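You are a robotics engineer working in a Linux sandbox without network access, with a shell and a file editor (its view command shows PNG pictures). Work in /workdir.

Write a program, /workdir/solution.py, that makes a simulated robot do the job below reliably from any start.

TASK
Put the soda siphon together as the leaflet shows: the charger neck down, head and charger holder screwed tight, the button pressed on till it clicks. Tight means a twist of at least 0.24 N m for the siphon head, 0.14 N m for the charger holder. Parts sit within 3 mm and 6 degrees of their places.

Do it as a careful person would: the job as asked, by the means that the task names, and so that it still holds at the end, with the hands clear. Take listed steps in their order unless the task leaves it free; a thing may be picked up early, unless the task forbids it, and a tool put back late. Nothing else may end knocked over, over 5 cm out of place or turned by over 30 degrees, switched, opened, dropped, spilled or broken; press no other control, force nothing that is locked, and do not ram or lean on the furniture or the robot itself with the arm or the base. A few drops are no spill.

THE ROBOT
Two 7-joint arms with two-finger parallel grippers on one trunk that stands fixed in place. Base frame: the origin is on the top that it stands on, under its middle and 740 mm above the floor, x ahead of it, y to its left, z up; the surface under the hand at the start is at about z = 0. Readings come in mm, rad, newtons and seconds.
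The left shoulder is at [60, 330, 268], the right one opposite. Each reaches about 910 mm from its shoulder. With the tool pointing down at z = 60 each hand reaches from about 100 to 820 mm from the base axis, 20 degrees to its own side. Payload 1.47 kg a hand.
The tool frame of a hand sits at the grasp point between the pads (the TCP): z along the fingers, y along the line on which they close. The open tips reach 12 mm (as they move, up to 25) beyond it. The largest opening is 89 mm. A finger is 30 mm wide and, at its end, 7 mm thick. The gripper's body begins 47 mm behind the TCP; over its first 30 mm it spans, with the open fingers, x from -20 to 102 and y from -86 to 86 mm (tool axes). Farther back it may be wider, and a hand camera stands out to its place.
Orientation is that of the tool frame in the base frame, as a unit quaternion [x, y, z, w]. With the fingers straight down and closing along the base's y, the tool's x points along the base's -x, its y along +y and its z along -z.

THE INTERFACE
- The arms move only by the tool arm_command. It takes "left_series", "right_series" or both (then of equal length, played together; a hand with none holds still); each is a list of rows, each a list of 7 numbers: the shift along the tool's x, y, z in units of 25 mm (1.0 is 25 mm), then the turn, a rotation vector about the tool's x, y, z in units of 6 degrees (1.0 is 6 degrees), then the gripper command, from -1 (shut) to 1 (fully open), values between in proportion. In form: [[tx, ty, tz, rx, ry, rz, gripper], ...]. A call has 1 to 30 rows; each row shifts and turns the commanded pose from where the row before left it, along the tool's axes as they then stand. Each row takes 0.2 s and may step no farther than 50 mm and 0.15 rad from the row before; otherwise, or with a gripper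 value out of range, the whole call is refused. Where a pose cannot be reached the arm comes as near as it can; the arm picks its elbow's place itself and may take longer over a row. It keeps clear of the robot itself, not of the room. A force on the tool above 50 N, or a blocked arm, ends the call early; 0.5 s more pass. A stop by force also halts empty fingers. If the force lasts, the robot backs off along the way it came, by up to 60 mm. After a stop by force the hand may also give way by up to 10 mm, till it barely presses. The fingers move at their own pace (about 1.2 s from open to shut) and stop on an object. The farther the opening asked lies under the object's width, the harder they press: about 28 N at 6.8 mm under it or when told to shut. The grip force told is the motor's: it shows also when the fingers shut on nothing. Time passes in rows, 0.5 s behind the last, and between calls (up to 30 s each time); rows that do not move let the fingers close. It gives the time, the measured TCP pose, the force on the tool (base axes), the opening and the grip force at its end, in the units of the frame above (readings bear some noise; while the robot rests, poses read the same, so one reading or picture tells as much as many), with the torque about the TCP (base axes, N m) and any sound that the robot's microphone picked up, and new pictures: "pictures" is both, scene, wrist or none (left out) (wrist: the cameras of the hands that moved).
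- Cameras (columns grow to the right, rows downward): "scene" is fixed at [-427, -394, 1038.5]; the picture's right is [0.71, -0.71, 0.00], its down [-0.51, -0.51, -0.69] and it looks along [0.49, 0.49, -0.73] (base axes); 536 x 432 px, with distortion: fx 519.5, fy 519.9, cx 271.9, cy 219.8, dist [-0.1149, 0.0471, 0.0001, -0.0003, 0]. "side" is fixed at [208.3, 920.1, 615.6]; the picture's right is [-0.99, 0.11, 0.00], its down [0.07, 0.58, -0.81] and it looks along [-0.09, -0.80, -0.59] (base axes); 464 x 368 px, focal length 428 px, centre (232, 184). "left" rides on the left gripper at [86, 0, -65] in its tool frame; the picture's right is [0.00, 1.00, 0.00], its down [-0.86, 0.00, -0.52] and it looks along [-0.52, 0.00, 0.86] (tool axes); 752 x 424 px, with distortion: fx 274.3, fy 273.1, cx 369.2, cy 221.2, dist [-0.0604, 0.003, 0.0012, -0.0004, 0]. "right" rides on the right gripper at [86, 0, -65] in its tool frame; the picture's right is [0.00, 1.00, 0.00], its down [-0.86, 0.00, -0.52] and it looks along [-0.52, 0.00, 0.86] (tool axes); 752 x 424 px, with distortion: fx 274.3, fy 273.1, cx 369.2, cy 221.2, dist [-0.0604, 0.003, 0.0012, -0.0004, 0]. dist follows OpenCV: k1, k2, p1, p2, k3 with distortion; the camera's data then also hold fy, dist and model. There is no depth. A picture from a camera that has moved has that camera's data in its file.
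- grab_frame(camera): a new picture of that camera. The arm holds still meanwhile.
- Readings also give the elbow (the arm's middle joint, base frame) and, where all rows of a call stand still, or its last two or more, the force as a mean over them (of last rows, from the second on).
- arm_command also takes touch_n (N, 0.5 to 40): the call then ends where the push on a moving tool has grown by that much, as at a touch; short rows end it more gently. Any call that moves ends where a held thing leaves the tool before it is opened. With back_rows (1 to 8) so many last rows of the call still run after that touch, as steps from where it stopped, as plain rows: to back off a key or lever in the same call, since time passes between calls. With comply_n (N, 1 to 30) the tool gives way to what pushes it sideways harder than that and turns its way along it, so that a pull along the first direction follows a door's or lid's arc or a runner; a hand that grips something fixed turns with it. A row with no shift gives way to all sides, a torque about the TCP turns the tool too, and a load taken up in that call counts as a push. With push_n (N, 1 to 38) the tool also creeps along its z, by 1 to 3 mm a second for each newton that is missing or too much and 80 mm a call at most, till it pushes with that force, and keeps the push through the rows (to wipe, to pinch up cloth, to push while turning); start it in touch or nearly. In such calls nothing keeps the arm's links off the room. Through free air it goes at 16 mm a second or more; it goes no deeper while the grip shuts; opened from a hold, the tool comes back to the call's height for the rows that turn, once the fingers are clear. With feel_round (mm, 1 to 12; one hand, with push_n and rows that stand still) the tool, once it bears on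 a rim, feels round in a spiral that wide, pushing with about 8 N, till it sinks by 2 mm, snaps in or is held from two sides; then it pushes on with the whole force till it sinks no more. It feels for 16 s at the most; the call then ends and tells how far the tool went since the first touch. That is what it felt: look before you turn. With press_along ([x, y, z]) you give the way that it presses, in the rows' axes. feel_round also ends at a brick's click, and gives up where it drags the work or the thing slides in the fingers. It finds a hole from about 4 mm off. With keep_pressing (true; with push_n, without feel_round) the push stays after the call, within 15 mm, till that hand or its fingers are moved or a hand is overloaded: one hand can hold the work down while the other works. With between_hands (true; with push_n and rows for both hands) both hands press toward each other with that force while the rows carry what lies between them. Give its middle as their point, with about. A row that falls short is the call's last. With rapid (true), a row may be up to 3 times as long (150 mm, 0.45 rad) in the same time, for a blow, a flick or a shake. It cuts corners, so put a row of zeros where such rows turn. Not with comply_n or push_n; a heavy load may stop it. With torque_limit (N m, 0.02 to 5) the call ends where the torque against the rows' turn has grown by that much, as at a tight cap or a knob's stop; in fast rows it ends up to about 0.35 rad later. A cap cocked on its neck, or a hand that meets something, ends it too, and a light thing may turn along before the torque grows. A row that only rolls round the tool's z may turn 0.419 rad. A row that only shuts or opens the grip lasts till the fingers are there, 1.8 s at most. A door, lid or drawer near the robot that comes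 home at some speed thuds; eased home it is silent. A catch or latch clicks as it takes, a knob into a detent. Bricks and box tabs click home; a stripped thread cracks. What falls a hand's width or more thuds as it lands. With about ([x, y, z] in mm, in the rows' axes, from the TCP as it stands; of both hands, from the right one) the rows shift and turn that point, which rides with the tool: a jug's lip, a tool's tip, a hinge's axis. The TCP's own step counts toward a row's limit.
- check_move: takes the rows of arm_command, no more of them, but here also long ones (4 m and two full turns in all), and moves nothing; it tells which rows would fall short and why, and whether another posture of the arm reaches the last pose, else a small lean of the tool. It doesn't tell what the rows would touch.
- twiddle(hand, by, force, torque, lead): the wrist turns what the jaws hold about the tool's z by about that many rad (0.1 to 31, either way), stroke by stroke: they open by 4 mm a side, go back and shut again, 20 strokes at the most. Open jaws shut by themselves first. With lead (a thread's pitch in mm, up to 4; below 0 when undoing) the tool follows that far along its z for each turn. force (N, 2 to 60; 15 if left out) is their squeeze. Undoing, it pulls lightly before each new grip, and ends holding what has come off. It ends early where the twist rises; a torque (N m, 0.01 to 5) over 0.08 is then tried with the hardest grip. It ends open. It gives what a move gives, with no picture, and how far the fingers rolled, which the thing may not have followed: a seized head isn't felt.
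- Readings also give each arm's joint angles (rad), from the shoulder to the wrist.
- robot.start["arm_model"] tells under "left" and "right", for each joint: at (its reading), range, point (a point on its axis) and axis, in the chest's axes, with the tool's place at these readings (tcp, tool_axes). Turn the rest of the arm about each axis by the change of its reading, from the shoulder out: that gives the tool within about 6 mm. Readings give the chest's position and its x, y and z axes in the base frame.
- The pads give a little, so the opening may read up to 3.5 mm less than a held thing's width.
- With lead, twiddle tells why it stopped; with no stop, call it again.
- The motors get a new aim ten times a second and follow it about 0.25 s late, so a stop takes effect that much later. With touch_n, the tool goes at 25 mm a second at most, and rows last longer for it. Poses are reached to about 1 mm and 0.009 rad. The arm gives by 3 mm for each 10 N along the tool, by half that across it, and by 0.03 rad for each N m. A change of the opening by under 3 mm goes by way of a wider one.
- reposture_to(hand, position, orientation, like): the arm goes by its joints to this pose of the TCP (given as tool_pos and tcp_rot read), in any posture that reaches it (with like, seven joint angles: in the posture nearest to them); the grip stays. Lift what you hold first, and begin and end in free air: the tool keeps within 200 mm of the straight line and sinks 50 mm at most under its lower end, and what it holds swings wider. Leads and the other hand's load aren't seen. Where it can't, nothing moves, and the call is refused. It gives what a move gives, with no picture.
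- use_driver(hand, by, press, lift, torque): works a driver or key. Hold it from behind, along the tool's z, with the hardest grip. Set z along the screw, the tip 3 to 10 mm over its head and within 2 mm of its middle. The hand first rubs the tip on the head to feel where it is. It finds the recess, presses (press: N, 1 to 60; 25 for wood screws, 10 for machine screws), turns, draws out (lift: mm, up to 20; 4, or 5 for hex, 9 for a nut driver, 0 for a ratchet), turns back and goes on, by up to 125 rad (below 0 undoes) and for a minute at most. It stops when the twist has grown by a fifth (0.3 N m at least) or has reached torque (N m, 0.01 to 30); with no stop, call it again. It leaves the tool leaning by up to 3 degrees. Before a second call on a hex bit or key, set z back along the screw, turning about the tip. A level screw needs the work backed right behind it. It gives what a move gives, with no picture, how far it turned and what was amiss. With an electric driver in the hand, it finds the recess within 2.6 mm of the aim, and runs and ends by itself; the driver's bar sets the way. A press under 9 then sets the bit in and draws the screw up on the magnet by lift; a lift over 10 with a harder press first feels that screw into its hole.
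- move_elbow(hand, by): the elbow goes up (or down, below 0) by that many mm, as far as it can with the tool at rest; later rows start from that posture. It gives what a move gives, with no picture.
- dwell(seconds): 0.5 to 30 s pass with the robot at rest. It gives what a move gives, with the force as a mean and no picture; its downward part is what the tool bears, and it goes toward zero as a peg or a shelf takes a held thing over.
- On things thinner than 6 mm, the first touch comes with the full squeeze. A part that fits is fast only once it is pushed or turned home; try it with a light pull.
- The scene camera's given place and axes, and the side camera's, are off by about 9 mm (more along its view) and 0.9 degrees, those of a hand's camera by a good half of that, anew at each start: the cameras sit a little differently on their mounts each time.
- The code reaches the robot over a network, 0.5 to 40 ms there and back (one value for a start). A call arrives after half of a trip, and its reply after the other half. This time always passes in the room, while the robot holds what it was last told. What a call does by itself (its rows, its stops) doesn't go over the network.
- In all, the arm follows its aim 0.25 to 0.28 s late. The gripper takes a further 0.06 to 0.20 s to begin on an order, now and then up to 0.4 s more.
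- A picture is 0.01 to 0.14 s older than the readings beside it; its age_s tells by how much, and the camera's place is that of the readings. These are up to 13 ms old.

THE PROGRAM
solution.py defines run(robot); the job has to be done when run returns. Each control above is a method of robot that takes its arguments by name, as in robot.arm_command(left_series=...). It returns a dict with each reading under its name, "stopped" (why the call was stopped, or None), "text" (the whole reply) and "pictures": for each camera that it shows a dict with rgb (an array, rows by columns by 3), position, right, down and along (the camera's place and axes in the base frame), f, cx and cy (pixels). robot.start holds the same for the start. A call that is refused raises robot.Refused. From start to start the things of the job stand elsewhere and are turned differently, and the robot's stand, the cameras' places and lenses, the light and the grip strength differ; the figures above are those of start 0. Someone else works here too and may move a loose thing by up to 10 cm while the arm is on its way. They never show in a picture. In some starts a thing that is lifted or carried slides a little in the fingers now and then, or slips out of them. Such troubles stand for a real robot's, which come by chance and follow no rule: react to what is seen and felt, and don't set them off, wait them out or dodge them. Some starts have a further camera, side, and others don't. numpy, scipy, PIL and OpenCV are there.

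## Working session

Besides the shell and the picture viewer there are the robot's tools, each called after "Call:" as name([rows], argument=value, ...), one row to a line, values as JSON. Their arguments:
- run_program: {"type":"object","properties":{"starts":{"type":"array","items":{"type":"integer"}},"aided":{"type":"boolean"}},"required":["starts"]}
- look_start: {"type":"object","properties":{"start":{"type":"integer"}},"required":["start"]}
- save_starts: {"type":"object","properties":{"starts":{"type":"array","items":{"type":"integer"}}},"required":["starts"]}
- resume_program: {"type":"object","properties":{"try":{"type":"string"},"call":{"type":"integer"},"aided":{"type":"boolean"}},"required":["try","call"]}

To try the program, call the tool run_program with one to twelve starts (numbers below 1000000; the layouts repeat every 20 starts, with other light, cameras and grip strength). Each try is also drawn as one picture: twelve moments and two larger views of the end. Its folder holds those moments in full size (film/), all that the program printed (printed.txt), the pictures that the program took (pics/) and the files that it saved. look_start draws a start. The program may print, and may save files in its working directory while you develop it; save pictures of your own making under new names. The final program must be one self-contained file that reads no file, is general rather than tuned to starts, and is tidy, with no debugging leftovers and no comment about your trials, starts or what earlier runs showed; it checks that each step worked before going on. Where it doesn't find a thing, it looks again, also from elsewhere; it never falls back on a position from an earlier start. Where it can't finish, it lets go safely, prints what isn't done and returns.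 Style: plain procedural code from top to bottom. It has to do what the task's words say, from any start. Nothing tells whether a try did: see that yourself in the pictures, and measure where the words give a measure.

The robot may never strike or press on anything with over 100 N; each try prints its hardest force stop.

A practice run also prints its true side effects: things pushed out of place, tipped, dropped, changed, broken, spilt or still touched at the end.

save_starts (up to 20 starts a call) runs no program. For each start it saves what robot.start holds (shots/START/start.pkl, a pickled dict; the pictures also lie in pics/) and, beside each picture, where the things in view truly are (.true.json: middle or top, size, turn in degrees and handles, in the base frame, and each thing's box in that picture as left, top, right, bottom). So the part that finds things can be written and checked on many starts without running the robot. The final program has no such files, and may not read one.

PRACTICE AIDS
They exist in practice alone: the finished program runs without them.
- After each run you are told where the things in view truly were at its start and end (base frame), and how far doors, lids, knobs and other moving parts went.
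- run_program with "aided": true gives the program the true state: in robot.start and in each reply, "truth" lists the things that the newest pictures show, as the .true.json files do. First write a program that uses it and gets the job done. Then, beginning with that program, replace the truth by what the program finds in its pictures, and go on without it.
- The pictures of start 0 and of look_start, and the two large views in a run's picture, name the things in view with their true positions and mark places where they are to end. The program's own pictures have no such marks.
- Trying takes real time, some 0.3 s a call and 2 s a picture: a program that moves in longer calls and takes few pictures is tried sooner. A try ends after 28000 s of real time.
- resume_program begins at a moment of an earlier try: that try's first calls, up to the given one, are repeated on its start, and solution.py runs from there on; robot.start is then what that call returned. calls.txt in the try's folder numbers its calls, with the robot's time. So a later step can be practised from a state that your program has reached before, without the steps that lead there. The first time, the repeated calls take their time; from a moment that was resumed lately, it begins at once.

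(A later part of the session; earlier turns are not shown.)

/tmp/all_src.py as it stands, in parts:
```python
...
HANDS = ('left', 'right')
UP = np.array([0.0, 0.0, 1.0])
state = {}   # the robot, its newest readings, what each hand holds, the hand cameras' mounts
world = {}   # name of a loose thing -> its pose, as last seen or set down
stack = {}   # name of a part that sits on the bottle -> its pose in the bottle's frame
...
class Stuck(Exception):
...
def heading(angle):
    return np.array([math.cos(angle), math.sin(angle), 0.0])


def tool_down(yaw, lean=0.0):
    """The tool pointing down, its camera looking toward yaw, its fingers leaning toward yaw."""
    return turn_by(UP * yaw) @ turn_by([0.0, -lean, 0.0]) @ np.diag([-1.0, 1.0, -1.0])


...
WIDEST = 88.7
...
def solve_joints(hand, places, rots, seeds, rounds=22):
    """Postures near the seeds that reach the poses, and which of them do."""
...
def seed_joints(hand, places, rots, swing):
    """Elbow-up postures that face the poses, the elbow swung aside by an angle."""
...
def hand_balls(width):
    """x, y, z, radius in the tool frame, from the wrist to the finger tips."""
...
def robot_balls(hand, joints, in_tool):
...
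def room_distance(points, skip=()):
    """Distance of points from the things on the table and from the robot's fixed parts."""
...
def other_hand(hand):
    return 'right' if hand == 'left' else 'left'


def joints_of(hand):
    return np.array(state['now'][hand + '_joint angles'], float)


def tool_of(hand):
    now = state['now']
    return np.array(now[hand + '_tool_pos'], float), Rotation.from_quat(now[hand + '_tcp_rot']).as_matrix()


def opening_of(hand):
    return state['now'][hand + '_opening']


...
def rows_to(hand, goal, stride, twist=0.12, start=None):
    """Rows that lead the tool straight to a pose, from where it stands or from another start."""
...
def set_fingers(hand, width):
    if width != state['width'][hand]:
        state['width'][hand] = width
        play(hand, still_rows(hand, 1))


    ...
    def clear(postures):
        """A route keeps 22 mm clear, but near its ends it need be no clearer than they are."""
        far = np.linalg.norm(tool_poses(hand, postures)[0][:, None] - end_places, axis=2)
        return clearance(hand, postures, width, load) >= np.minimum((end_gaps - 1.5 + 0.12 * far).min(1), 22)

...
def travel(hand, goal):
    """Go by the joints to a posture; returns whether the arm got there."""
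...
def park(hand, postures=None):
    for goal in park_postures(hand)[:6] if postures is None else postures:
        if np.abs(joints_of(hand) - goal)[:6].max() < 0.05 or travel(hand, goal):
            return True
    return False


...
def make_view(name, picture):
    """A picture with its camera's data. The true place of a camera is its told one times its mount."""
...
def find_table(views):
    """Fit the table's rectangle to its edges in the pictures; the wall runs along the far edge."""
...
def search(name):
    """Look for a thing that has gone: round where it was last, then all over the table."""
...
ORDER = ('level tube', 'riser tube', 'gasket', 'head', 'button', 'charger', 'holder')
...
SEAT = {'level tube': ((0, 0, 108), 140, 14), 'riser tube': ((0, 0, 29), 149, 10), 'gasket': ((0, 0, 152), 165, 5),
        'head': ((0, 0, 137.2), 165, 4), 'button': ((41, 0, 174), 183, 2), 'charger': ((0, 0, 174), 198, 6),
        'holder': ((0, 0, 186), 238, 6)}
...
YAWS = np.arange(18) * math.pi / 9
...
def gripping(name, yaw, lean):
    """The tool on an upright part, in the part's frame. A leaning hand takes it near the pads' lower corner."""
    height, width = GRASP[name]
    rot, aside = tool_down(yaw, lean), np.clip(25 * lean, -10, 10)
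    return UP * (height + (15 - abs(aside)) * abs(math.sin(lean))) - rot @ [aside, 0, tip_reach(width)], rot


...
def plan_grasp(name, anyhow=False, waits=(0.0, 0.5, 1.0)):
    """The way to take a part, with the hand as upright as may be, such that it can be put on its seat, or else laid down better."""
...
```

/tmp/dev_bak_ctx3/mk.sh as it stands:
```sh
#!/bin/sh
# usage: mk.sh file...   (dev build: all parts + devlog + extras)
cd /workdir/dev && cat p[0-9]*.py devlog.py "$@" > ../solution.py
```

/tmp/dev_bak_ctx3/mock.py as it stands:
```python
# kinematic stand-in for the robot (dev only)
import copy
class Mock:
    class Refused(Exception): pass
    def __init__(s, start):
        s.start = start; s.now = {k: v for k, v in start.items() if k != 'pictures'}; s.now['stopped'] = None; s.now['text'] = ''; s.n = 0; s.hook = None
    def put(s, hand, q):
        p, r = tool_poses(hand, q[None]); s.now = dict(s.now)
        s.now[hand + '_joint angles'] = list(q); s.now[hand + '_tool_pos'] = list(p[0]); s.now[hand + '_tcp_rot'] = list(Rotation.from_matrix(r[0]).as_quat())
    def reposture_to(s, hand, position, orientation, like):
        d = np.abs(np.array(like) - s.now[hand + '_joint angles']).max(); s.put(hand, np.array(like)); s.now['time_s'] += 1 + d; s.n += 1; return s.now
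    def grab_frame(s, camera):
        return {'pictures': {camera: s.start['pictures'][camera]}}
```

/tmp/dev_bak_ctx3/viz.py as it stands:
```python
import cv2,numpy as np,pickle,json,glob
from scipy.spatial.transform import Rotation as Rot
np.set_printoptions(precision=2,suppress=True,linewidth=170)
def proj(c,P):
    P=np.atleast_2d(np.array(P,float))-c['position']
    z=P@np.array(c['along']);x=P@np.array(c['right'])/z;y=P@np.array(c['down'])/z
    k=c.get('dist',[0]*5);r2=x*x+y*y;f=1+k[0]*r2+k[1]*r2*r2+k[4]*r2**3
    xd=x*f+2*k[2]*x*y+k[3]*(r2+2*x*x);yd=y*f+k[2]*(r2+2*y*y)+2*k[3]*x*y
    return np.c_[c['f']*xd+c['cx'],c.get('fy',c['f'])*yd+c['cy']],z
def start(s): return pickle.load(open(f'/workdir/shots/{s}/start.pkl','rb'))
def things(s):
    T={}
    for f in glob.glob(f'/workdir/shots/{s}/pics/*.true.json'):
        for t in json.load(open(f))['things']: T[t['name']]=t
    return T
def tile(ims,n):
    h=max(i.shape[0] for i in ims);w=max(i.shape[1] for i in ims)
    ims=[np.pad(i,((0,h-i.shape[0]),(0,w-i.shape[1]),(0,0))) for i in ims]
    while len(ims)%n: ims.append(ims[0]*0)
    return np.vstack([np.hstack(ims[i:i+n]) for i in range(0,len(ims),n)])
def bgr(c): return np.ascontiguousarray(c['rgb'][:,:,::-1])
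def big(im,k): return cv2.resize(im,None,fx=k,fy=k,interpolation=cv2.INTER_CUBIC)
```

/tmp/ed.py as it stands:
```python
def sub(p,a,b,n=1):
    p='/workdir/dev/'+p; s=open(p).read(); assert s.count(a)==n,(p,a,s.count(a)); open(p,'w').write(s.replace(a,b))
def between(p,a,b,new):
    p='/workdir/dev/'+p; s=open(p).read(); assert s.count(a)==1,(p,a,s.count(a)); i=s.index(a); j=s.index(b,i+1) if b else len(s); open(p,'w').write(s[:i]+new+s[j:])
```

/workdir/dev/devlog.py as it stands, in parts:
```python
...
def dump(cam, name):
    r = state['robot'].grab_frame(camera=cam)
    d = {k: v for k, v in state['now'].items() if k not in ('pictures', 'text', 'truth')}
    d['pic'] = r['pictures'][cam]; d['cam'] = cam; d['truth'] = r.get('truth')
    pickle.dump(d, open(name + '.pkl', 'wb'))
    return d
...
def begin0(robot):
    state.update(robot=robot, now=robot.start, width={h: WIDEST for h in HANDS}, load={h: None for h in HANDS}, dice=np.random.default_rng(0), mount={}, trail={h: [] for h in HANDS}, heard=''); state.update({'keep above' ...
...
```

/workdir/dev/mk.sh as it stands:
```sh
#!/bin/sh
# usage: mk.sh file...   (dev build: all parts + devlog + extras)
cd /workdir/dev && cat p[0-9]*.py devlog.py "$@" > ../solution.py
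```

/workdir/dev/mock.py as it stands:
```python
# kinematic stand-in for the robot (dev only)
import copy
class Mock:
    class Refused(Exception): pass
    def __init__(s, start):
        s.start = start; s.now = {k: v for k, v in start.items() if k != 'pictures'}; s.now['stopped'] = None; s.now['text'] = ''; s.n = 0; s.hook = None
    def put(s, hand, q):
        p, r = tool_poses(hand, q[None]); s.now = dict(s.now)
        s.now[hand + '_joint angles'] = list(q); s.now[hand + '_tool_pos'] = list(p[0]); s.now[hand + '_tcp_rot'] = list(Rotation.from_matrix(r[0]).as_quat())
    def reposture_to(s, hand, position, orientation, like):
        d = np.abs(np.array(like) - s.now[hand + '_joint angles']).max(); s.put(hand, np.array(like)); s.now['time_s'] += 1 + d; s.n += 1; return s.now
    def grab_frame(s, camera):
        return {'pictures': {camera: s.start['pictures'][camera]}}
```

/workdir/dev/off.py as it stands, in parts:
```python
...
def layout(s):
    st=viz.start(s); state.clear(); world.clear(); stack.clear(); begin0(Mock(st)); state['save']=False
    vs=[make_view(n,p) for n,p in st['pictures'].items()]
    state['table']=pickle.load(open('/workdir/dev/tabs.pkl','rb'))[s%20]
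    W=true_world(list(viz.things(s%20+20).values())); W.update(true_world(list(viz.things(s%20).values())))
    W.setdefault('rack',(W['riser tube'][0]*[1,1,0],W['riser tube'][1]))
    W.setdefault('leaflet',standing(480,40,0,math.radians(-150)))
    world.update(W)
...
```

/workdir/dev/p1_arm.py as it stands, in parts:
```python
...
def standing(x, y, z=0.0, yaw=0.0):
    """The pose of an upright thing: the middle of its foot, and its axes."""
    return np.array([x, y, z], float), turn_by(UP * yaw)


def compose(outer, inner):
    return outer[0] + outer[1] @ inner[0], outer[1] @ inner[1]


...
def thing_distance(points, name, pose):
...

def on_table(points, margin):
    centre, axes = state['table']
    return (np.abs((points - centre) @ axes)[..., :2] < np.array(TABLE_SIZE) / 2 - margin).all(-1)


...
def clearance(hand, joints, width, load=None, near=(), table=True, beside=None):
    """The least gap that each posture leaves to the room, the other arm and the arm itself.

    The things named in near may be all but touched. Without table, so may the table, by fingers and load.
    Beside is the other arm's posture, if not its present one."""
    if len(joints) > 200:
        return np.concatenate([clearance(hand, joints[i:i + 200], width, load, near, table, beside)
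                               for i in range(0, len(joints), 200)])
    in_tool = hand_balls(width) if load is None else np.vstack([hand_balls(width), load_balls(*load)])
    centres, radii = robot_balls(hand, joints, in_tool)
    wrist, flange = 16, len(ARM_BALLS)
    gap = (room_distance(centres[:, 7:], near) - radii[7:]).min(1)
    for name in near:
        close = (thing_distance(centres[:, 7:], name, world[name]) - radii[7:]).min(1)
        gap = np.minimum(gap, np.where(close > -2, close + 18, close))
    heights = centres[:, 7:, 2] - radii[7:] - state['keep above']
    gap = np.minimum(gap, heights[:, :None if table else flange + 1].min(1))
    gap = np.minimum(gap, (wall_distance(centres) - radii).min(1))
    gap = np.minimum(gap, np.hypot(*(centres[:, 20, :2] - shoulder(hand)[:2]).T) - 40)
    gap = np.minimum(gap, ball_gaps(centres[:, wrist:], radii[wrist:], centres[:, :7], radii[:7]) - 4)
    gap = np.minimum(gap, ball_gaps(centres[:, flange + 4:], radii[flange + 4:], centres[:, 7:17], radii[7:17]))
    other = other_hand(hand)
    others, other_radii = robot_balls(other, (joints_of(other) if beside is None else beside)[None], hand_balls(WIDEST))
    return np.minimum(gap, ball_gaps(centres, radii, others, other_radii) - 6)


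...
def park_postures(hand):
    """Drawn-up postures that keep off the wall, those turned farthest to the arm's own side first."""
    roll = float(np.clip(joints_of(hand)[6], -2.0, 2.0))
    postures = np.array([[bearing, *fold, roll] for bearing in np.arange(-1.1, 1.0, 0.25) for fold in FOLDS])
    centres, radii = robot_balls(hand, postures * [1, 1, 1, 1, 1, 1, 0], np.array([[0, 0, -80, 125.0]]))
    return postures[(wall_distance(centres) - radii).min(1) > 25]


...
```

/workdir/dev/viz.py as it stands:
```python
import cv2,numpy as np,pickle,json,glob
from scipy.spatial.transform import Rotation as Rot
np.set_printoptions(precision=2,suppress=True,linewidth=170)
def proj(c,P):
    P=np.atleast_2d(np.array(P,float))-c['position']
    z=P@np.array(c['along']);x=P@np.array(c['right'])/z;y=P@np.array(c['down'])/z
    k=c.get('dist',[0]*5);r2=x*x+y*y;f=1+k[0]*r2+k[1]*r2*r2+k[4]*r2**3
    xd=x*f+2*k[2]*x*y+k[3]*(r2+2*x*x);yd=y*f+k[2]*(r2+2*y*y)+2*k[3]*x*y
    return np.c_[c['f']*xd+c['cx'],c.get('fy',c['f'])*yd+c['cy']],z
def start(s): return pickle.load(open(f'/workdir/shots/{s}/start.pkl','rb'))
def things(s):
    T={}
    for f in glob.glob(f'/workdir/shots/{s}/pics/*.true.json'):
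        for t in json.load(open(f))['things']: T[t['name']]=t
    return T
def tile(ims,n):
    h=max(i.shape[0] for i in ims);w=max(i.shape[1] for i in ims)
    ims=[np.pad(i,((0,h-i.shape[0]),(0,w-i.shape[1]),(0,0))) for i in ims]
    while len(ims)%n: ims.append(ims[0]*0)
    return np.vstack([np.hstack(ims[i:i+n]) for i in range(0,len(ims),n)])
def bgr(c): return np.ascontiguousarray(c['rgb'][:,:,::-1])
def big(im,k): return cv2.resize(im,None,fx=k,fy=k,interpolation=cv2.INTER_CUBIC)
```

View /workdir/runs/027_start37/film.png

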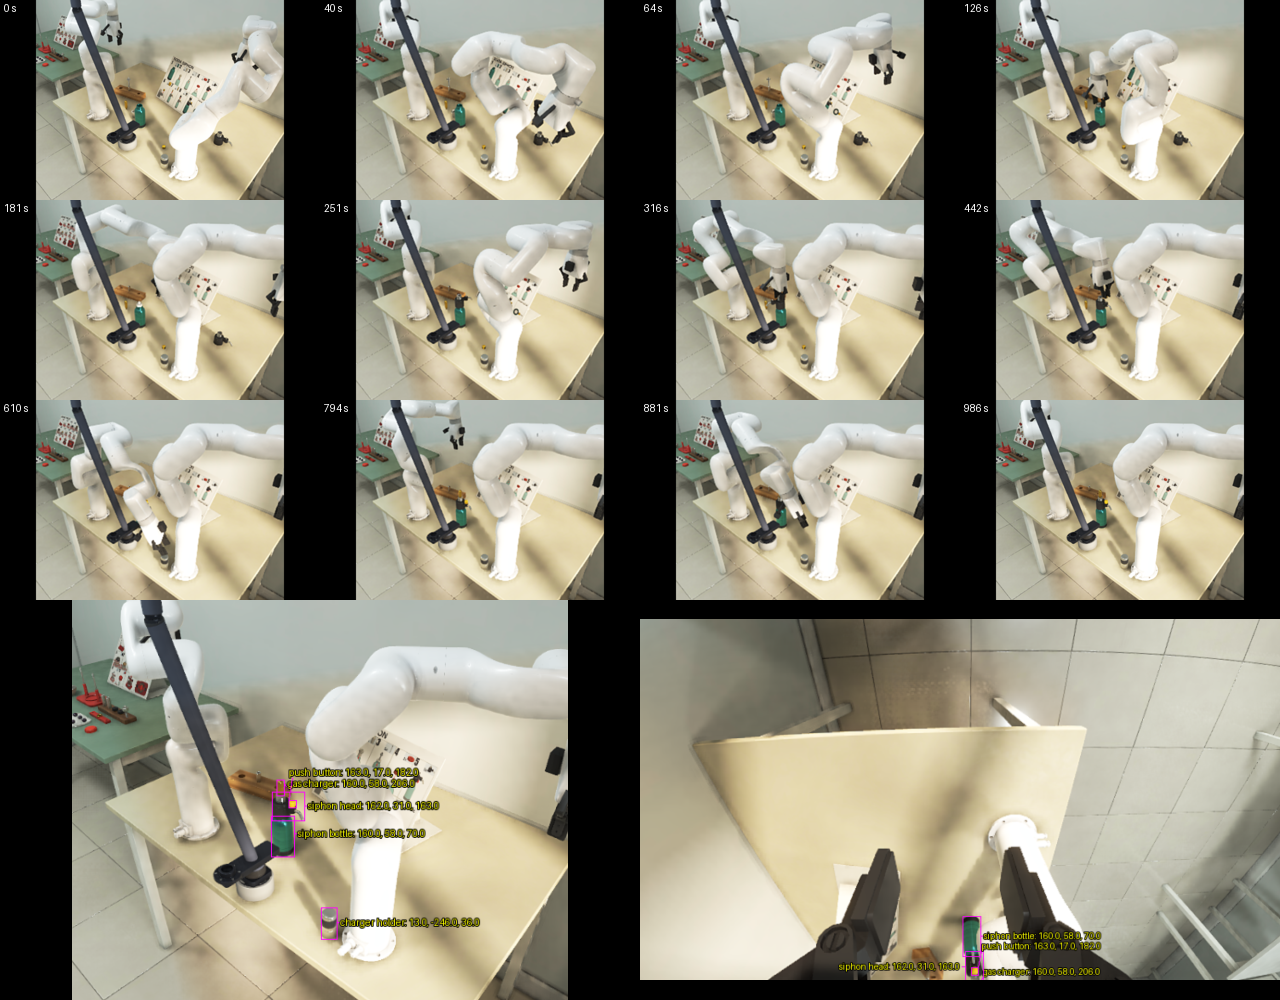

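```bash
cd /workdir; grep -h -o "the arm would meet[^;]*;" runs/02[4-7]*/printed.txt | sort | uniq -c; grep -m1 "check_move" runs/027_start37/printed.txt
cat > dev/x_body.py <<'E'

def run(robot):
    import re
    begin0(robot); world.clear(); stack.clear(); state['save'] = False
    views = [make_view(name, picture) for name, picture in robot.start['pictures'].items()]
    find_table(views); state['keep above'] = 275.0
    for hand in HANDS: park(hand)
    out = []
    for hand in HANDS:
        side = -330.0 if hand == 'left' else 330.0
        inward = 1.0 if hand == 'left' else -1.0
        rot = tool_down(-inward * math.pi / 2, 0.0)
        place = np.array([170.0, 0.3 * side, 330.0])
        joints = solve_joints(hand, place[None], rot[None], seed_joints(hand, place[None], rot[None], 0.0))[0][0]
        print(hand, travel(hand, joints))
        for width in (55.0,):
            set_fingers(hand, width)
            targets = [(np.array([60.0, side, 0]), inward * b) for b in np.radians([20, 50, 75, 100, 120, 140, 160])]
            if hand == 'left': targets += [(np.zeros(3), b) for b in np.radians([0, 40, 75, 105, -40])]
            else: targets += [(np.zeros(3), b) for b in np.radians([-75, -105, -130])]
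            for centre, bearing in targets:
                for z in (25.0, 60.0, 110.0):
                    for lean, flip in ((0.8, 0), (0.4, 0), (-0.8, 1), (0.0, 2)):
                        yaw = bearing + math.pi + (math.pi if flip == 1 else math.pi / 2 if flip == 2 else 0)
                        rot = tool_down(yaw, lean)
                        p0 = centre + heading(bearing) * (150 if centre[1] else 175) + UP * z
                        path = [(p0 * [1, 1, 0] + [40, 0, 260], rot), (p0, rot), (centre + heading(bearing) * 30 + UP * z, rot)]
                        rows = [row for start, goal in zip([None] + path, path) for row in rows_to(hand, goal, 2000.0, 7.0, start)]
                        try: text = robot.check_move(**{hand + '_series': rows})['text']
                        except robot.Refused as e: text = 'REF ' + str(e)
                        out.append((hand, centre, bearing, z, lean, flip, path, text, joints_of(other_hand(hand))))
        park(hand)
    pickle.dump(out, open('body.pkl', 'wb'))
    print(len(out), out[0][7], out[5][7])
E
sh dev/mk.sh x_body.py
```

```text
      4 the arm would meet the other arm;
     57 the arm would meet the robot's body;
[487]   check_move: left hand would fall short: row 3, 4 (row 3: the arm would meet the robot's body; short by 20.0 mm and 0.0 rad; no clear posture reaches the last pose from here; it does with the tool turned by [0.209
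```

Call:
run_program(starts=[37], aided=true)

```text
start 37: the program ran to its end; ended at 48 s after 282 calls; force stops 0; side effects: none; picture: runs/028_start37/film.png
truly, at the start (base frame, mm): siphon bottle middle [157.0, 64.0, 70.0], turned 125.0 degrees; level tube middle [188.0, 151.0, 21.0], turned -48.0 degrees; riser tube middle [334.0, 353.0, 74.0], turned -78.0 degrees; gas charger middle [210.0, 249.0, 32.0], turned 96.0 degrees; siphon head middle [335.0, -378.0, 35.0], turned -85.0 degrees; push button middle [107.0, -160.0, 8.0], turned 29.0 degrees; charger holder middle [13.0, -246.0, 36.0], turned 61.0 degrees; tube holder middle [334.0, 353.0, 38.0], turned -78.0 degrees; soda siphon leaflet middle [502.0, -14.0, 133.0], turned -100.0 degrees
truly, at the end (base frame, mm): siphon bottle middle [157.0, 64.0, 70.0], turned 125.0 degrees; level tube middle [188.0, 151.0, 21.0], turned -48.0 degrees; riser tube middle [334.0, 353.0, 74.0], turned -78.0 degrees; gasket ring middle [212.0, -239.0, 4.0], turned -77.0 degrees; gas charger middle [210.0, 249.0, 32.0], turned 96.0 degrees; siphon head middle [335.0, -378.0, 35.0], turned -85.0 degrees; push button middle [107.0, -160.0, 8.0], turned 29.0 degrees; charger holder middle [13.0, -246.0, 36.0], turned 61.0 degrees
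left True
right True
264 left hand would fall short: row 3 (row 3: the arm would meet the robot's body; short by 62.0 mm and 0.0 rad; no clear posture reaches the last pose from here) left hand would fall short: row 3 (row 3: the arm would meet the other arm; short by 75.0 mm and 0.0 rad; no clear posture reaches the last pose from here)
```

```bash
cd /workdir; cat > /tmp/t62.py <<'E'
import sys,re; sys.path.insert(0,'/workdir/dev')
exec(open('/workdir/dev/off.py').read())
out=pickle.load(open('/workdir/runs/028_start37/body.pkl','rb')); world.clear()
B=hand_balls(55.); D=[]
for hand,centre,bearing,z,lean,flip,path,text,oj in out:
    m=re.search(r'fall short: (row [\d, ]+) \(row (\d): ([^;]*); short by ([\d.]+) mm and ([\d.]+)',text)
    if not m: print('??',text[:100]); continue
    if m[2]!='3' or 'body' not in m[3]: continue
    short=float(m[4]); p=path[2][0]+heading(bearing)*short; rot=path[2][1]
    pts=p+B[:,:3]@rot.T; g=room_distance(pts)-B[:,3]; k=g.argmin()
    D.append((hand,centre,bearing,z,lean,flip,p,rot))
    print(hand[0],int(centre[1]),'b%4.0f z%3.0f l%4.1f f%d'%(np.degrees(bearing),z,lean,flip),'r %3.0f'%(30+short),'gap %3.0f'%g[k],'ball',k,(pts[k]-centre).round(),m[5])
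pickle.dump(D,open('/tmp/bodyD.pkl','wb'))
E
python /tmp/t62.py | awk '{printf "%-72s", $0; if (NR%2==0) print ""}'
```

```text
l -330 b  20 z 25 l 0.8 f0 r  92 gap  10 ball 40 [77. -5. 21.] 0.0      l -330 b  20 z 60 l 0.8 f0 r 104 gap  36 ball 40 [89. -1. 56.] 0.0      
l -330 b  20 z110 l 0.8 f0 r  94 gap  27 ball 22 [ 58.  54. 106.] 0.0   l -330 b  50 z 25 l 0.8 f0 r  90 gap   8 ball 40 [68. 33. 21.] 0.0      
l -330 b  50 z 25 l 0.4 f0 r  90 gap   9 ball 40 [70. 35. 13.] 0.0      l -330 b  50 z 60 l 0.8 f0 r 104 gap  36 ball 22 [30. 83. 56.] 0.0      
l -330 b  50 z 60 l 0.4 f0 r  99 gap  23 ball 4 [ 65.  77. 168.] 0.0    l -330 b  50 z110 l 0.8 f0 r  90 gap  23 ball 22 [ 21.  73. 106.] 0.0   
l -330 b  75 z 25 l 0.8 f0 r  84 gap   4 ball 40 [46. 53. 21.] 0.0      l -330 b  75 z 60 l 0.8 f0 r  98 gap  30 ball 22 [-10.  82.  56.] 0.0   
l -330 b  75 z110 l 0.8 f0 r  87 gap  20 ball 22 [-13.  72. 106.] 0.0   l 0 b   0 z 25 l 0.8 f0 r  67 gap   2 ball 40 [ 46. -31.  21.] 0.0      
l 0 b   0 z 25 l 0.4 f0 r  64 gap  -8 ball 4 [ 66.  -0. 133.] 0.0       l 0 b   0 z 25 l 0.0 f2 r 110 gap -18 ball 9 [81.  0. 95.] 0.0          
l 0 b   0 z 60 l 0.8 f0 r  64 gap  -1 ball 40 [ 43. -31.  56.] 0.0      l 0 b   0 z 60 l 0.4 f0 r  71 gap   0 ball 30 [ 80. -40.  82.] 0.0      
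l 0 b   0 z 60 l 0.0 f2 r  97 gap -21 ball 11 [ 42.   0. 105.] 0.0      ?? every row is in reach                                                
?? every row is in reach                                                l 0 b   0 z110 l 0.0 f2 r  80 gap -16 ball 15 [ 46.  -8. 102.] 0.0      
l 0 b  40 z 25 l 0.8 f0 r  66 gap   1 ball 22 [14. 53. 21.] 0.0         l 0 b  40 z 25 l 0.4 f0 r  61 gap -11 ball 27 [86. 35. 89.] 0.0         
l 0 b  40 z 60 l 0.8 f0 r  63 gap  -1 ball 22 [12. 51. 56.] 0.0         l 0 b  40 z 60 l 0.4 f0 r  69 gap  -2 ball 30 [85. 20. 82.] 0.0         
?? every row is in reach                                                ?? every row is in reach                                                
l 0 b  40 z110 l 0.0 f2 r  83 gap  -9 ball 15 [ 43.  25. 102.] 0.0      l 0 b -40 z 25 l 0.8 f0 r  67 gap   2 ball 40 [ 15. -53.  21.] 0.0      
l 0 b -40 z 25 l 0.4 f0 r  64 gap  -8 ball 9 [ 89. -36.  89.] 0.0       l 0 b -40 z 25 l 0.0 f2 r 110 gap  -6 ball 11 [ 42. -35.  70.] 0.0      
l 0 b -40 z 60 l 0.8 f0 r  65 gap   0 ball 40 [ 14. -52.  56.] 0.0      l 0 b -40 z 60 l 0.4 f0 r  70 gap  -2 ball 12 [ 86. -21.  82.] 0.0      
l 0 b -40 z 60 l 0.0 f2 r  98 gap -13 ball 11 [ 33. -28. 105.] 0.0      ?? every row is in reach                                                
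?? every row is in reach                                                l 0 b -40 z110 l 0.0 f2 r  83 gap  -9 ball 21 [ 43. -25. 102.] 0.0      
r 330 b -20 z 25 l 0.8 f0 r  92 gap  10 ball 40 [ 56. -53.  21.] 0.0    r 330 b -20 z 60 l 0.8 f0 r 105 gap  37 ball 40 [ 68. -58.  56.] 0.0    
r 330 b -20 z110 l 0.8 f0 r  94 gap  27 ball 40 [ 58. -54. 106.] 0.0    r 330 b -50 z 25 l 0.8 f0 r  88 gap   7 ball 22 [ 67. -31.  21.] 0.0    
r 330 b -50 z 25 l 0.4 f0 r  89 gap   8 ball 22 [ 70. -35.  13.] 0.0    r 330 b -50 z 60 l 0.8 f0 r 102 gap  34 ball 40 [ 28. -82.  56.] 0.0    
r 330 b -50 z 60 l 0.4 f0 r  99 gap  23 ball 4 [ 65. -77. 168.] 0.0     r 330 b -50 z110 l 0.8 f0 r  90 gap  23 ball 22 [ 68. -33. 106.] 0.0    
r 330 b -75 z 25 l 0.8 f0 r  83 gap   4 ball 22 [ 46. -52.  21.] 0.0    r 330 b -75 z 60 l 0.8 f0 r  96 gap  29 ball 40 [-11. -80.  56.] 0.0    
r 330 b -75 z110 l 0.8 f0 r  86 gap  19 ball 22 [ 47. -55. 106.] 0.0    r 0 b -75 z 60 l 0.0 f2 r  95 gap  -7 ball 10 [  8. -31. 117.] 0.0      
r 0 b -75 z110 l 0.0 f2 r  89 gap  -4 ball 10 [  7. -25. 167.] 0.0      r 0 b-105 z 60 l 0.0 f2 r  98 gap  -5 ball 10 [ -9. -33. 117.] 0.0      
r 0 b-105 z110 l 0.0 f2 r  97 gap  -4 ball 10 [ -9. -33. 167.] 0.0      r 0 b-130 z 25 l 0.0 f2 r 109 gap  -7 ball 11 [-35. -41.  70.] 0.0      
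r 0 b-130 z 60 l 0.0 f2 r 100 gap  -8 ball 10 [-24. -28. 117.] 0.0      r 0 b-130 z110 l 0.0 f2 r 105 gap  -4 ball 10 [-27. -32. 167.] 0.0      
```

```bash
cd /workdir; cat > /tmp/t63.py <<'E'
import sys,re; sys.path.insert(0,'/workdir/dev')
exec(open('/workdir/dev/off.py').read())
out=pickle.load(open('/workdir/runs/028_start37/body.pkl','rb')); world.clear()
B=hand_balls(55.)
for hand,centre,bearing,z,lean,flip,path,text,oj in out:
    if hand!='left' or not centre[1]: continue
    m=re.search(r'fall short: (row [\d, ]+) \(row (\d): ([^;]*); short by ([\d.]+) mm and ([\d.]+)',text)
    if not m: print('??',text[:100]); continue
    s=''
    if m[2]=='3':
        short=float(m[4]); p=path[2][0]+heading(bearing)*short; rot=path[2][1]
        pts=p+B[:,:3]@rot.T; c,r=robot_balls('right',oj[None],hand_balls(WIDEST)); g=np.linalg.norm(pts[:,None]-c[0],axis=2)-B[:,3:]-r
        s='r %3.0f armgap %3.0f %s room %3.0f'%(30+short,g.min(),np.array(np.unravel_index(g.argmin(),g.shape)),(room_distance(pts)-B[:,3]).min())
    print('b%4.0f z%3.0f l%4.1f f%d'%(np.degrees(bearing),z,lean,flip),m[1][4:],m[3][-9:],s)
print(out[0][8])
E
python /tmp/t63.py | awk '{printf "%-80s", $0; if (NR%2==0) print ""}'
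```

```text
b  20 z 25 l 0.8 f0 3 ot's body r  92 armgap  74 [4 3] room  10                 b  20 z 25 l 0.4 f0 3 other arm r 100 armgap  24 [0 3] room  18                 
b  20 z 25 l-0.8 f1 1, 2, 3 shoulder)                                           b  20 z 25 l 0.0 f2 1, 2, 3 other arm                                           
b  20 z 60 l 0.8 f0 3 ot's body r 104 armgap  47 [4 3] room  36                 b  20 z 60 l 0.4 f0 3 other arm r 105 armgap   7 [0 3] room  29                 
b  20 z 60 l-0.8 f1 1, 2, 3 shoulder)                                           b  20 z 60 l 0.0 f2 1, 2, 3 other arm                                           
b  20 z110 l 0.8 f0 3 ot's body r  94 armgap   1 [4 3] room  27                 b  20 z110 l 0.4 f0 3 other arm r 137 armgap  -4 [4 3] room  61                 
b  20 z110 l-0.8 f1 1, 2, 3 shoulder)                                           b  20 z110 l 0.0 f2 1, 2, 3 other arm                                           
b  50 z 25 l 0.8 f0 3 ot's body r  90 armgap  76 [4 3] room   8                 b  50 z 25 l 0.4 f0 3 ot's body r  90 armgap  22 [0 3] room   9                 
b  50 z 25 l-0.8 f1 1, 2, 3 shoulder)                                           b  50 z 25 l 0.0 f2 1, 2, 3 other arm                                           
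b  50 z 60 l 0.8 f0 3 ot's body r 104 armgap  51 [4 3] room  36                 b  50 z 60 l 0.4 f0 3 ot's body r  99 armgap   8 [0 3] room  23                 
b  50 z 60 l-0.8 f1 1, 2, 3 shoulder)                                           b  50 z 60 l 0.0 f2 1, 2, 3 other arm                                           
b  50 z110 l 0.8 f0 3 ot's body r  90 armgap   4 [4 3] room  23                 b  50 z110 l 0.4 f0 3 other arm r 131 armgap  -3 [4 3] room  55                 
b  50 z110 l-0.8 f1 1, 2, 3 shoulder)                                           b  50 z110 l 0.0 f2 1, 2, 3 other arm                                           
b  75 z 25 l 0.8 f0 3 ot's body r  84 armgap  74 [4 0] room   4                 b  75 z 25 l 0.4 f0 1, 2, 3 other arm                                           
b  75 z 25 l-0.8 f1 1, 2, 3 ot's body                                           b  75 z 25 l 0.0 f2 1, 2, 3 other arm                                           
b  75 z 60 l 0.8 f0 3 ot's body r  98 armgap  68 [4 3] room  30                 b  75 z 60 l 0.4 f0 1, 2, 3 other arm                                           
b  75 z 60 l-0.8 f1 1, 2, 3 ot's body                                           b  75 z 60 l 0.0 f2 1, 2, 3 other arm                                           
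b  75 z110 l 0.8 f0 3 ot's body r  87 armgap  29 [4 3] room  20                 b  75 z110 l 0.4 f0 1, 2, 3 other arm                                           
b  75 z110 l-0.8 f1 1, 2, 3 ot's body                                           b  75 z110 l 0.0 f2 1, 2, 3 other arm                                           
b 100 z 25 l 0.8 f0 2, 3 ot's body                                              b 100 z 25 l 0.4 f0 1, 2, 3 other arm                                           
b 100 z 25 l-0.8 f1 1, 2, 3 other arm                                           b 100 z 25 l 0.0 f2 1, 2, 3 ot's body                                           
b 100 z 60 l 0.8 f0 2, 3 ot's body                                              b 100 z 60 l 0.4 f0 1, 2, 3 other arm                                           
b 100 z 60 l-0.8 f1 1, 2, 3 other arm                                           b 100 z 60 l 0.0 f2 1, 2, 3 ot's body                                           
b 100 z110 l 0.8 f0 2, 3 ot's body                                              b 100 z110 l 0.4 f0 1, 2, 3 other arm                                           
b 100 z110 l-0.8 f1 1, 2, 3 other arm                                           b 100 z110 l 0.0 f2 1, 2, 3 ot's body                                           
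b 120 z 25 l 0.8 f0 1, 2, 3 ot's body                                           b 120 z 25 l 0.4 f0 1, 2, 3 other arm                                           
b 120 z 25 l-0.8 f1 1, 2, 3 other arm                                           b 120 z 25 l 0.0 f2 1, 2, 3 ot's body                                           
b 120 z 60 l 0.8 f0 1, 2, 3 ot's body                                           b 120 z 60 l 0.4 f0 1, 2, 3 other arm                                           
b 120 z 60 l-0.8 f1 1, 2, 3 other arm                                           b 120 z 60 l 0.0 f2 1, 2, 3 ot's body                                           
b 120 z110 l 0.8 f0 1, 2, 3 ot's body                                           b 120 z110 l 0.4 f0 1, 2, 3 other arm                                           
b 120 z110 l-0.8 f1 1, 2, 3 other arm                                           b 120 z110 l 0.0 f2 1, 2, 3 ot's body                                           
b 140 z 25 l 0.8 f0 1, 2, 3 ot's body                                           b 140 z 25 l 0.4 f0 1, 2, 3 other arm                                           
b 140 z 25 l-0.8 f1 1, 2, 3 other arm                                           b 140 z 25 l 0.0 f2 1, 2, 3 ot's body                                           
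b 140 z 60 l 0.8 f0 1, 2, 3 ot's body                                           b 140 z 60 l 0.4 f0 1, 2, 3 other arm                                           
b 140 z 60 l-0.8 f1 1, 2, 3 other arm                                           b 140 z 60 l 0.0 f2 1, 2, 3 ot's body                                           
b 140 z110 l 0.8 f0 1, 2, 3 ot's body                                           b 140 z110 l 0.4 f0 1, 2, 3 other arm                                           
b 140 z110 l-0.8 f1 1, 2, 3 other arm                                           b 140 z110 l 0.0 f2 1, 2, 3 ot's body                                           
b 160 z 25 l 0.8 f0 1, 2, 3 other arm                                           b 160 z 25 l 0.4 f0 1, 2, 3 other arm                                           
b 160 z 25 l-0.8 f1 1, 2, 3 other arm                                           b 160 z 25 l 0.0 f2 1, 2, 3 other arm                                           
b 160 z 60 l 0.8 f0 1, 2, 3 other arm                                           b 160 z 60 l 0.4 f0 1, 2, 3 other arm                                           
b 160 z 60 l-0.8 f1 1, 2, 3 other arm                                           b 160 z 60 l 0.0 f2 1, 2, 3 other arm                                           
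b 160 z110 l 0.8 f0 1, 2, 3 other arm                                           b 160 z110 l 0.4 f0 1, 2, 3 other arm                                           
b 160 z110 l-0.8 f1 1, 2, 3 other arm                                           b 160 z110 l 0.0 f2 1, 2, 3 other arm                                           
[-1.04 -0.45 -0.04  1.95 -0.02  1.65 -1.98]                                     
```

```bash
cd /workdir; grep -n -m3 -B3 "check_move" runs/027_start37/calls.txt | tail -3; awk '$0 ~ /check_move/' runs/027_start37/calls.txt | cut -c1-100 | sed -n '14,22p'
cat > dev/x_body.py <<'E'

def run(robot):
    begin0(robot); world.clear(); stack.clear(); state['save'] = False
    hand = 'left'; out = []
    print(tool_of(hand), opening_of(hand))
    for yaw, lean in ((-80, 0.5), (-80, 0.8), (-100, 0.8), (-62, 0.8), (-90, 1.05)):
        rot = tool_down(math.radians(yaw), lean)
        for x in (-40, -15, 10, 35, 60):
            for z in (30., 45., 62., 85.):
                path = [(np.array([x, -190., z]), rot), (np.array([x, -320., z]), rot)]
                rows = [row for start, goal in zip([None] + path, path) for row in rows_to(hand, goal, 2000.0, 7.0, start)]
                out.append((yaw, lean, path, robot.check_move(**{hand + '_series': rows})['text']))
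    pickle.dump(out, open('body.pkl', 'wb'))
E
sh dev/mk.sh x_body.py
```

```text
71-71 140.7 s reposture_to
72-72 143.4 s reposture_to
73:73 143.4 s check_move
272 467.8 s check_move
287 487.1 s check_move
289 489.6 s check_move
291 492.5 s check_move
293 494.9 s check_move
305 520.2 s check_move
307 522.9 s check_move
318 545.4 s check_move
320 548.3 s check_move
```

Call:
resume_program(try="027_start37", call=286, aided=true)

```text
start 37: the program ran to its end; ended at 494 s after 100 calls; force stops 0; side effects: none; picture: runs/029_start37/film.png
truly, at the start (base frame, mm): siphon bottle middle [157.0, 64.0, 70.0], turned 125.0 degrees; level tube middle [188.0, 151.0, 21.0], turned -48.0 degrees; riser tube middle [334.0, 353.0, 74.0], turned -78.0 degrees; gas charger middle [210.0, 249.0, 32.0], turned 96.0 degrees; siphon head middle [335.0, -378.0, 35.0], turned -85.0 degrees; push button middle [107.0, -160.0, 8.0], turned 29.0 degrees; charger holder middle [13.0, -246.0, 36.0], turned 61.0 degrees; tube holder middle [334.0, 353.0, 38.0], turned -78.0 degrees; soda siphon leaflet middle [502.0, -14.0, 133.0], turned -100.0 degrees
truly, at the end (base frame, mm): siphon bottle middle [160.0, 58.0, 70.0], turned 12.0 degrees; level tube middle [160.0, 59.0, 129.0], turned 79.0 degrees; riser tube middle [160.0, 58.0, 97.0], turned -11.0 degrees; gas charger middle [160.0, 58.0, 206.0], turned 36.0 degrees; siphon head middle [142.0, 37.0, 163.0], turned -130.0 degrees; push button middle [164.0, 18.0, 8.0], turned 88.0 degrees; charger holder middle [13.0, -246.0, 36.0], turned 61.0 degrees
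(array([  10.6, -244.8,  136.2]), array([[-0.15,  0.99,  0.08],
       [ 0.86,  0.17, -0.47],
       [-0.48, -0.  , -0.88]])) 55.3
```

```bash
cd /workdir; cat > /tmp/t64.py <<'E'
import sys,re; sys.path.insert(0,'/workdir/dev')
exec(open('/workdir/dev/off.py').read())
out=pickle.load(open('/workdir/runs/029_start37/body.pkl','rb')); world.clear()
B=hand_balls(55.); D=[(p,rot,centre) for hand,centre,b,z,l,f,p,rot in pickle.load(open('/tmp/bodyD.pkl','rb')) if centre[1]]
n0=len(D)
for yaw,lean,path,text in out:
    m=re.search(r'fall short: (row [\d, ]+) \(row (\d): ([^;]*); short by ([\d.]+) mm and ([\d.]+)',text)
    if not m: print('??',text[:100]); continue
    if m[2]!='2' or 'body' not in m[3]: continue
    p=path[1][0]+[0,float(m[4]),0]; D.append((p,path[1][1],np.array([60,-330,0.])))
    print(yaw,lean,p,end=' | ')
print(len(D))
P=np.array([(p+B[:,:3]@rot.T-c)*[1,-np.sign(c[1]),1] for p,rot,c in D])
def res(v):
    return np.min([(np.linalg.norm(P-s[:3],axis=2)-B[:,3]-s[3]).min(1) for s in v.reshape(-1,4)],0)
for v0 in ([0,0,55,82],[0,0,55,82,0,0,150,65],[5,0,55,82,0,0,150,65,-40,0,50,60]):
    f=least_squares(res,np.array(v0,float)); print(f.x.round(), res(f.x).round())
E
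python /tmp/t64.py
```

```text
-80 0.5 [ -40. -263.   30.] | -80 0.5 [ -40. -253.   45.] | -80 0.5 [ -40. -253.   62.] | -80 0.5 [ -40. -252.   85.] | -80 0.5 [ -15. -252.   30.] | -80 0.5 [ -15. -244.   45.] | -80 0.5 [ -15. -244.   62.] | -80 0.5 [ -15. -244.   85.] | -80 0.5 [  10. -251.   30.] | -80 0.5 [  10. -243.   45.] | -80 0.5 [  10. -242.   62.] | -80 0.5 [  10. -242.   85.] | -80 0.5 [  35. -244.   30.] | -80 0.5 [  35. -236.   45.] | -80 0.5 [  35. -236.   62.] | -80 0.5 [  35. -236.   85.] | -80 0.5 [  60. -240.   30.] | -80 0.5 [  60. -232.   45.] | -80 0.5 [  60. -230.   62.] | -80 0.5 [  60. -232.   85.] | -80 0.8 [  60. -237.   30.] | -80 0.8 [  60. -229.   45.] | -80 0.8 [  60. -228.   62.] | -80 0.8 [  60. -229.   85.] | -100 0.8 [ -15. -227.   85.] | -100 0.8 [  10. -237.   30.] | -100 0.8 [  10. -229.   45.] | -100 0.8 [  10. -229.   62.] | -100 0.8 [  10. -229.   85.] | -100 0.8 [  35. -240.   30.] | -100 0.8 [  35. -232.   45.] | -100 0.8 [  35. -232.   62.] | -100 0.8 [  35. -232.   85.] | -100 0.8 [  60. -240.   30.] | -100 0.8 [  60. -232.   45.] | -100 0.8 [  60. -232.   62.] | -100 0.8 [  60. -232.   85.] | -90 1.05 [  35. -236.   85.] | -90 1.05 [  60. -236.   30.] | -90 1.05 [  60. -233.   45.] | -90 1.05 [  60. -233.   62.] | -90 1.05 [  60. -233.   85.] | 64
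[-10. -26.  66. 102.] [-4. -3. -5.  3.  6.  7.  7.  1. -0.  4.  0. -4. -2. -5.  1.  5.  5.  7.  1. -1.  2. -1.  2.  5.  2.  2.  1.  3. -1. -1. -2. -0. -3. -4.  3.  4.  1. -0. -1.  1. -1. -3. -3.  0. -2. -2.  5. -3. -0.
 -3. -2. -6. -3. -6. -5.  0.  3. -0.  1. -3.  1.  0. -2.  0.]
[-12. -28.  65. 103.  58.  71. 151. -10.] [-4. -1. -3.  4.  0.  9.  0.  2. -0.  4.  1. -4. -0. -3.  2.  0.  7.  0.  2. -1.  2.  0.  1.  4.  1.  1.  1.  3. -1. -1. -2. -0. -3. -3.  2.  4.  0. -0. -1.  1. -1. -3. -3.  0. -1. -1.  5. -3. -0.
 -3. -2. -6. -3. -5. -4.  1.  4.  1.  2. -2.  1.  0. -1.  1.]
[ 14.  -1.  66.  73. -12. -31. 213. 110. -25. -15.  62.  88.] [ 1. -2. -1.  1.  5.  1.  1. -2.  1.  0. -0.  1. -1. -1. -0.  5. -1.  1. -2. -0. -2. -1. -1.  2. -2. -1.  0.  2. -2. -1.  0.  2. -1. -0.  1.  2. -2. -1. -0.  2.  0. -2. -2.  1. -1.  0.  5. -2.  1.
 -2.  0. -1.  1. -2. -1.  1.  1. -2. -1. -0.  1.  0. -1.  2.]
```

```bash
cd /workdir; cat >> /tmp/t64.py <<'E'
def caps(v):
    o=[]
    for x,y,z0,z1,r in v.reshape(-1,5):
        d=P-[x,y,0]; d[...,2]-=np.clip(d[...,2],z0,z1); o.append((np.linalg.norm(d,axis=2)-B[:,3]-r).min(1))
    return np.min(o,0)
print()
for v0 in ([0,0,55,70,82],[0,0,55,70,82,-40,0,50,60,60],[0,0,55,70,82,0,0,100,200,60],[0,0,55,70,82,-40,0,50,60,60,0,0,100,200,60]):
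    f=least_squares(caps,np.array(v0,float),x_scale=10); print(f.x.round(), caps(f.x).round())
def box(v):
    d=np.abs(P-v[:3])-v[3:6]; return (np.linalg.norm(np.maximum(d,0),axis=2)-B[:,3]-v[6]).min(1)
f=least_squares(box,np.array([-10,0,80,50,40,30,40.]),x_scale=10); print('box',f.x.round(), box(f.x).round())
E
python /tmp/t64.py | tail -12
```

```text
 -2.  0. -1.  1. -2. -1.  1.  1. -2. -1. -0.  1.  0. -1.  2.]

[-10. -26.  66.  66. 102.] [-4. -2. -5.  3.  6.  7.  7.  1. -0.  4.  0. -4. -1. -5.  1.  5.  5.  7.  1. -1.  2. -1.  2.  5.  2.  2.  1.  3. -1. -1. -2. -0. -3. -4.  3.  4.  1. -0. -1.  1. -1. -3. -3.  0. -2. -2.  5. -3. -0.
 -3. -2. -6. -3. -6. -5.  0.  3. -0.  1. -3.  1.  0. -2.  0.]
[ 15.   0.  61.  70.  70. -29.   8.  53.  82.  64.] [ 1. -0. -1.  0.  4.  2.  1. -3. -1.  1. -1.  1.  1. -1. -1.  3. -0.  1. -3. -2. -1. -2. -1.  2. -1.  0. -0.  1. -2. -2.  1.  2.  1.  1.  0.  1. -1. -1. -0.  1.  1. -1. -3.  0.  0. -1.  4. -2.  1.
 -0. -0.  0.  2. -1. -1. -0.  1. -1. -1.  0.  1.  0. -0.  0.]
[-11. -26.  65.  64. 102.  21.  -8. 100. 200.  58.] [-4. -2. -3.  3.  0.  8.  7.  1. -0.  4.  1. -4. -1. -3.  1. -1.  6.  7.  1. -1.  2.  1.  1.  5.  1.  2.  1.  3. -1. -1. -3. -1. -3. -3.  2.  4.  1.  0. -1.  1. -1. -3. -3.  0. -1. -1.  6. -4. -0.
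 -3. -2. -6. -3. -6. -5.  0.  3.  0.  2. -2.  1.  0. -1.  1.]
[ 14.  -1.  66.  64.  73. -29.   8.  53.  88.  64.   4.  36. 100. 200.  36.] [ 0. -2.  1.  1.  0.  1.  1. -0. -0.  1.  0.  0. -1.  1. -1. -0. -1.  1. -0. -1. -1. -0. -1.  2. -1.  0. -0.  1. -2. -2.  1.  2.  1.  1.  0.  1. -1. -1. -0.  1.  1. -1. -3.  0.  0. -1.  4. -2.  1.
 -0. -0.  0.  2. -2. -0.  0.  2. -2. -0. -0.  1.  0. -0. -0.]
box [ -9. -67.  63.  22.  67.   4.  72.] [-1. -0.  1. -1.  5.  2.  1. -1. -2.  0.  0. -1.  0.  1. -3.  4. -0.  1. -1. -3. -2. -1. -1.  2. -2. -1.  1.  2. -1. -1.  1.  2. -0. -0.  1.  2. -2. -2.  1.  3.  1. -1. -1.  2.  0.  1.  5. -1.  2.
 -1.  1. -3. -1. -4. -2. -2. -0. -2. -1. -0.  2.  1.  0.  2.]
```

```bash
cd /workdir; cat > /tmp/e3.py <<'E'
exec(open('/tmp/ed.py').read())
sub('p1_arm.py','''def on_table(points, margin):''','''def base_distance(points):
    """Distance from the zone round each arm's base that the robot does not let a hand enter."""
    along = np.maximum(np.abs(points[..., 0] - 52) - 22, 0)
    return np.sqrt(along ** 2 + (np.abs(points[..., 1]) - 330) ** 2 + (points[..., 2] - 64) ** 2) - 74


def on_table(points, margin):''')
sub('p1_arm.py','''    for name in near:
        close = (thing_distance(centres[:, 7:], name, world[name]) - radii[7:]).min(1)
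        gap = np.minimum(gap, np.where(close > -2, close + 18, close))
''','''    fingers = slice(flange, flange + len(hand_balls(width)))
    closes = [(thing_distance(centres[:, 7:], name, world[name]) - radii[7:]).min(1) for name in near]
    for close in closes + [(base_distance(centres[:, fingers]) - radii[fingers]).min(1) - 3]:
        gap = np.minimum(gap, np.where(close > -2, close + 18, close))
''')
E
python /tmp/e3.py; cat > /tmp/t65.py <<'E'
import sys; sys.path.insert(0,'/workdir/dev')
exec(open('/workdir/dev/off.py').read())
layout(17); world['holder']=standing(11.1,-247.2)
for n in ORDER[:-1]: world.pop(n,None); stack[n]=standing(*SEAT[n][0])
for h in HANDS: state['robot'].put(h,park_postures(h)[0]); state['now']=state['robot'].now
for anyhow in (0,1):
    t0=time.time(); way=plan_grasp('holder',anyhow); print(way and (way['hand'],way['rating'],way['path'][-1]),time.time()-t0)
B=hand_balls(55)
for lean in (0.25,.5,.8,1.05,-.25,-.5,-.8,-1.05):
    print(lean,[round((base_distance(compose(compose(world['holder'],gripping('holder',y,lean)),(B[:,:3].T*0,np.eye(3)))[0].T if 0 else (lambda t:t[0]+B[:,:3]@t[1].T)(compose(world['holder'],gripping('holder',y,lean))))-B[:,3]).min()) for y in YAWS])
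E
python /tmp/t65.py
```

```text
None 4.968315839767456
None 40.14903807640076
0.25 [-33, -38, -34, -26, -26, -37, -42, -38, -32, -37, -35, -30, -23, -14, -4, -10, -20, -29]
0.5 [-31, -38, -39, -34, -36, -50, -62, -56, -38, -39, -33, -29, -23, -15, -5, -12, -21, -27]
0.8 [-28, -38, -49, -50, -45, -48, -63, -57, -51, -45, -32, -25, -19, -11, 0, -7, -17, -24]
1.05 [-26, -36, -54, -65, -65, -63, -65, -63, -63, -53, -33, -22, -15, -5, 5, -2, -12, -20]
-0.25 [-37, -35, -30, -23, -14, -4, -10, -20, -29, -33, -38, -34, -26, -15, -12, -11, -21, -32]
-0.5 [-39, -33, -29, -23, -15, -5, -12, -21, -27, -31, -38, -39, -34, -24, -32, -31, -30, -38]
-0.8 [-45, -32, -25, -19, -11, 0, -7, -17, -24, -28, -38, -49, -50, -45, -53, -59, -54, -51]
-1.05 [-53, -33, -22, -15, -5, 5, -2, -12, -20, -26, -36, -54, -65, -65, -63, -76, -69, -63]
```

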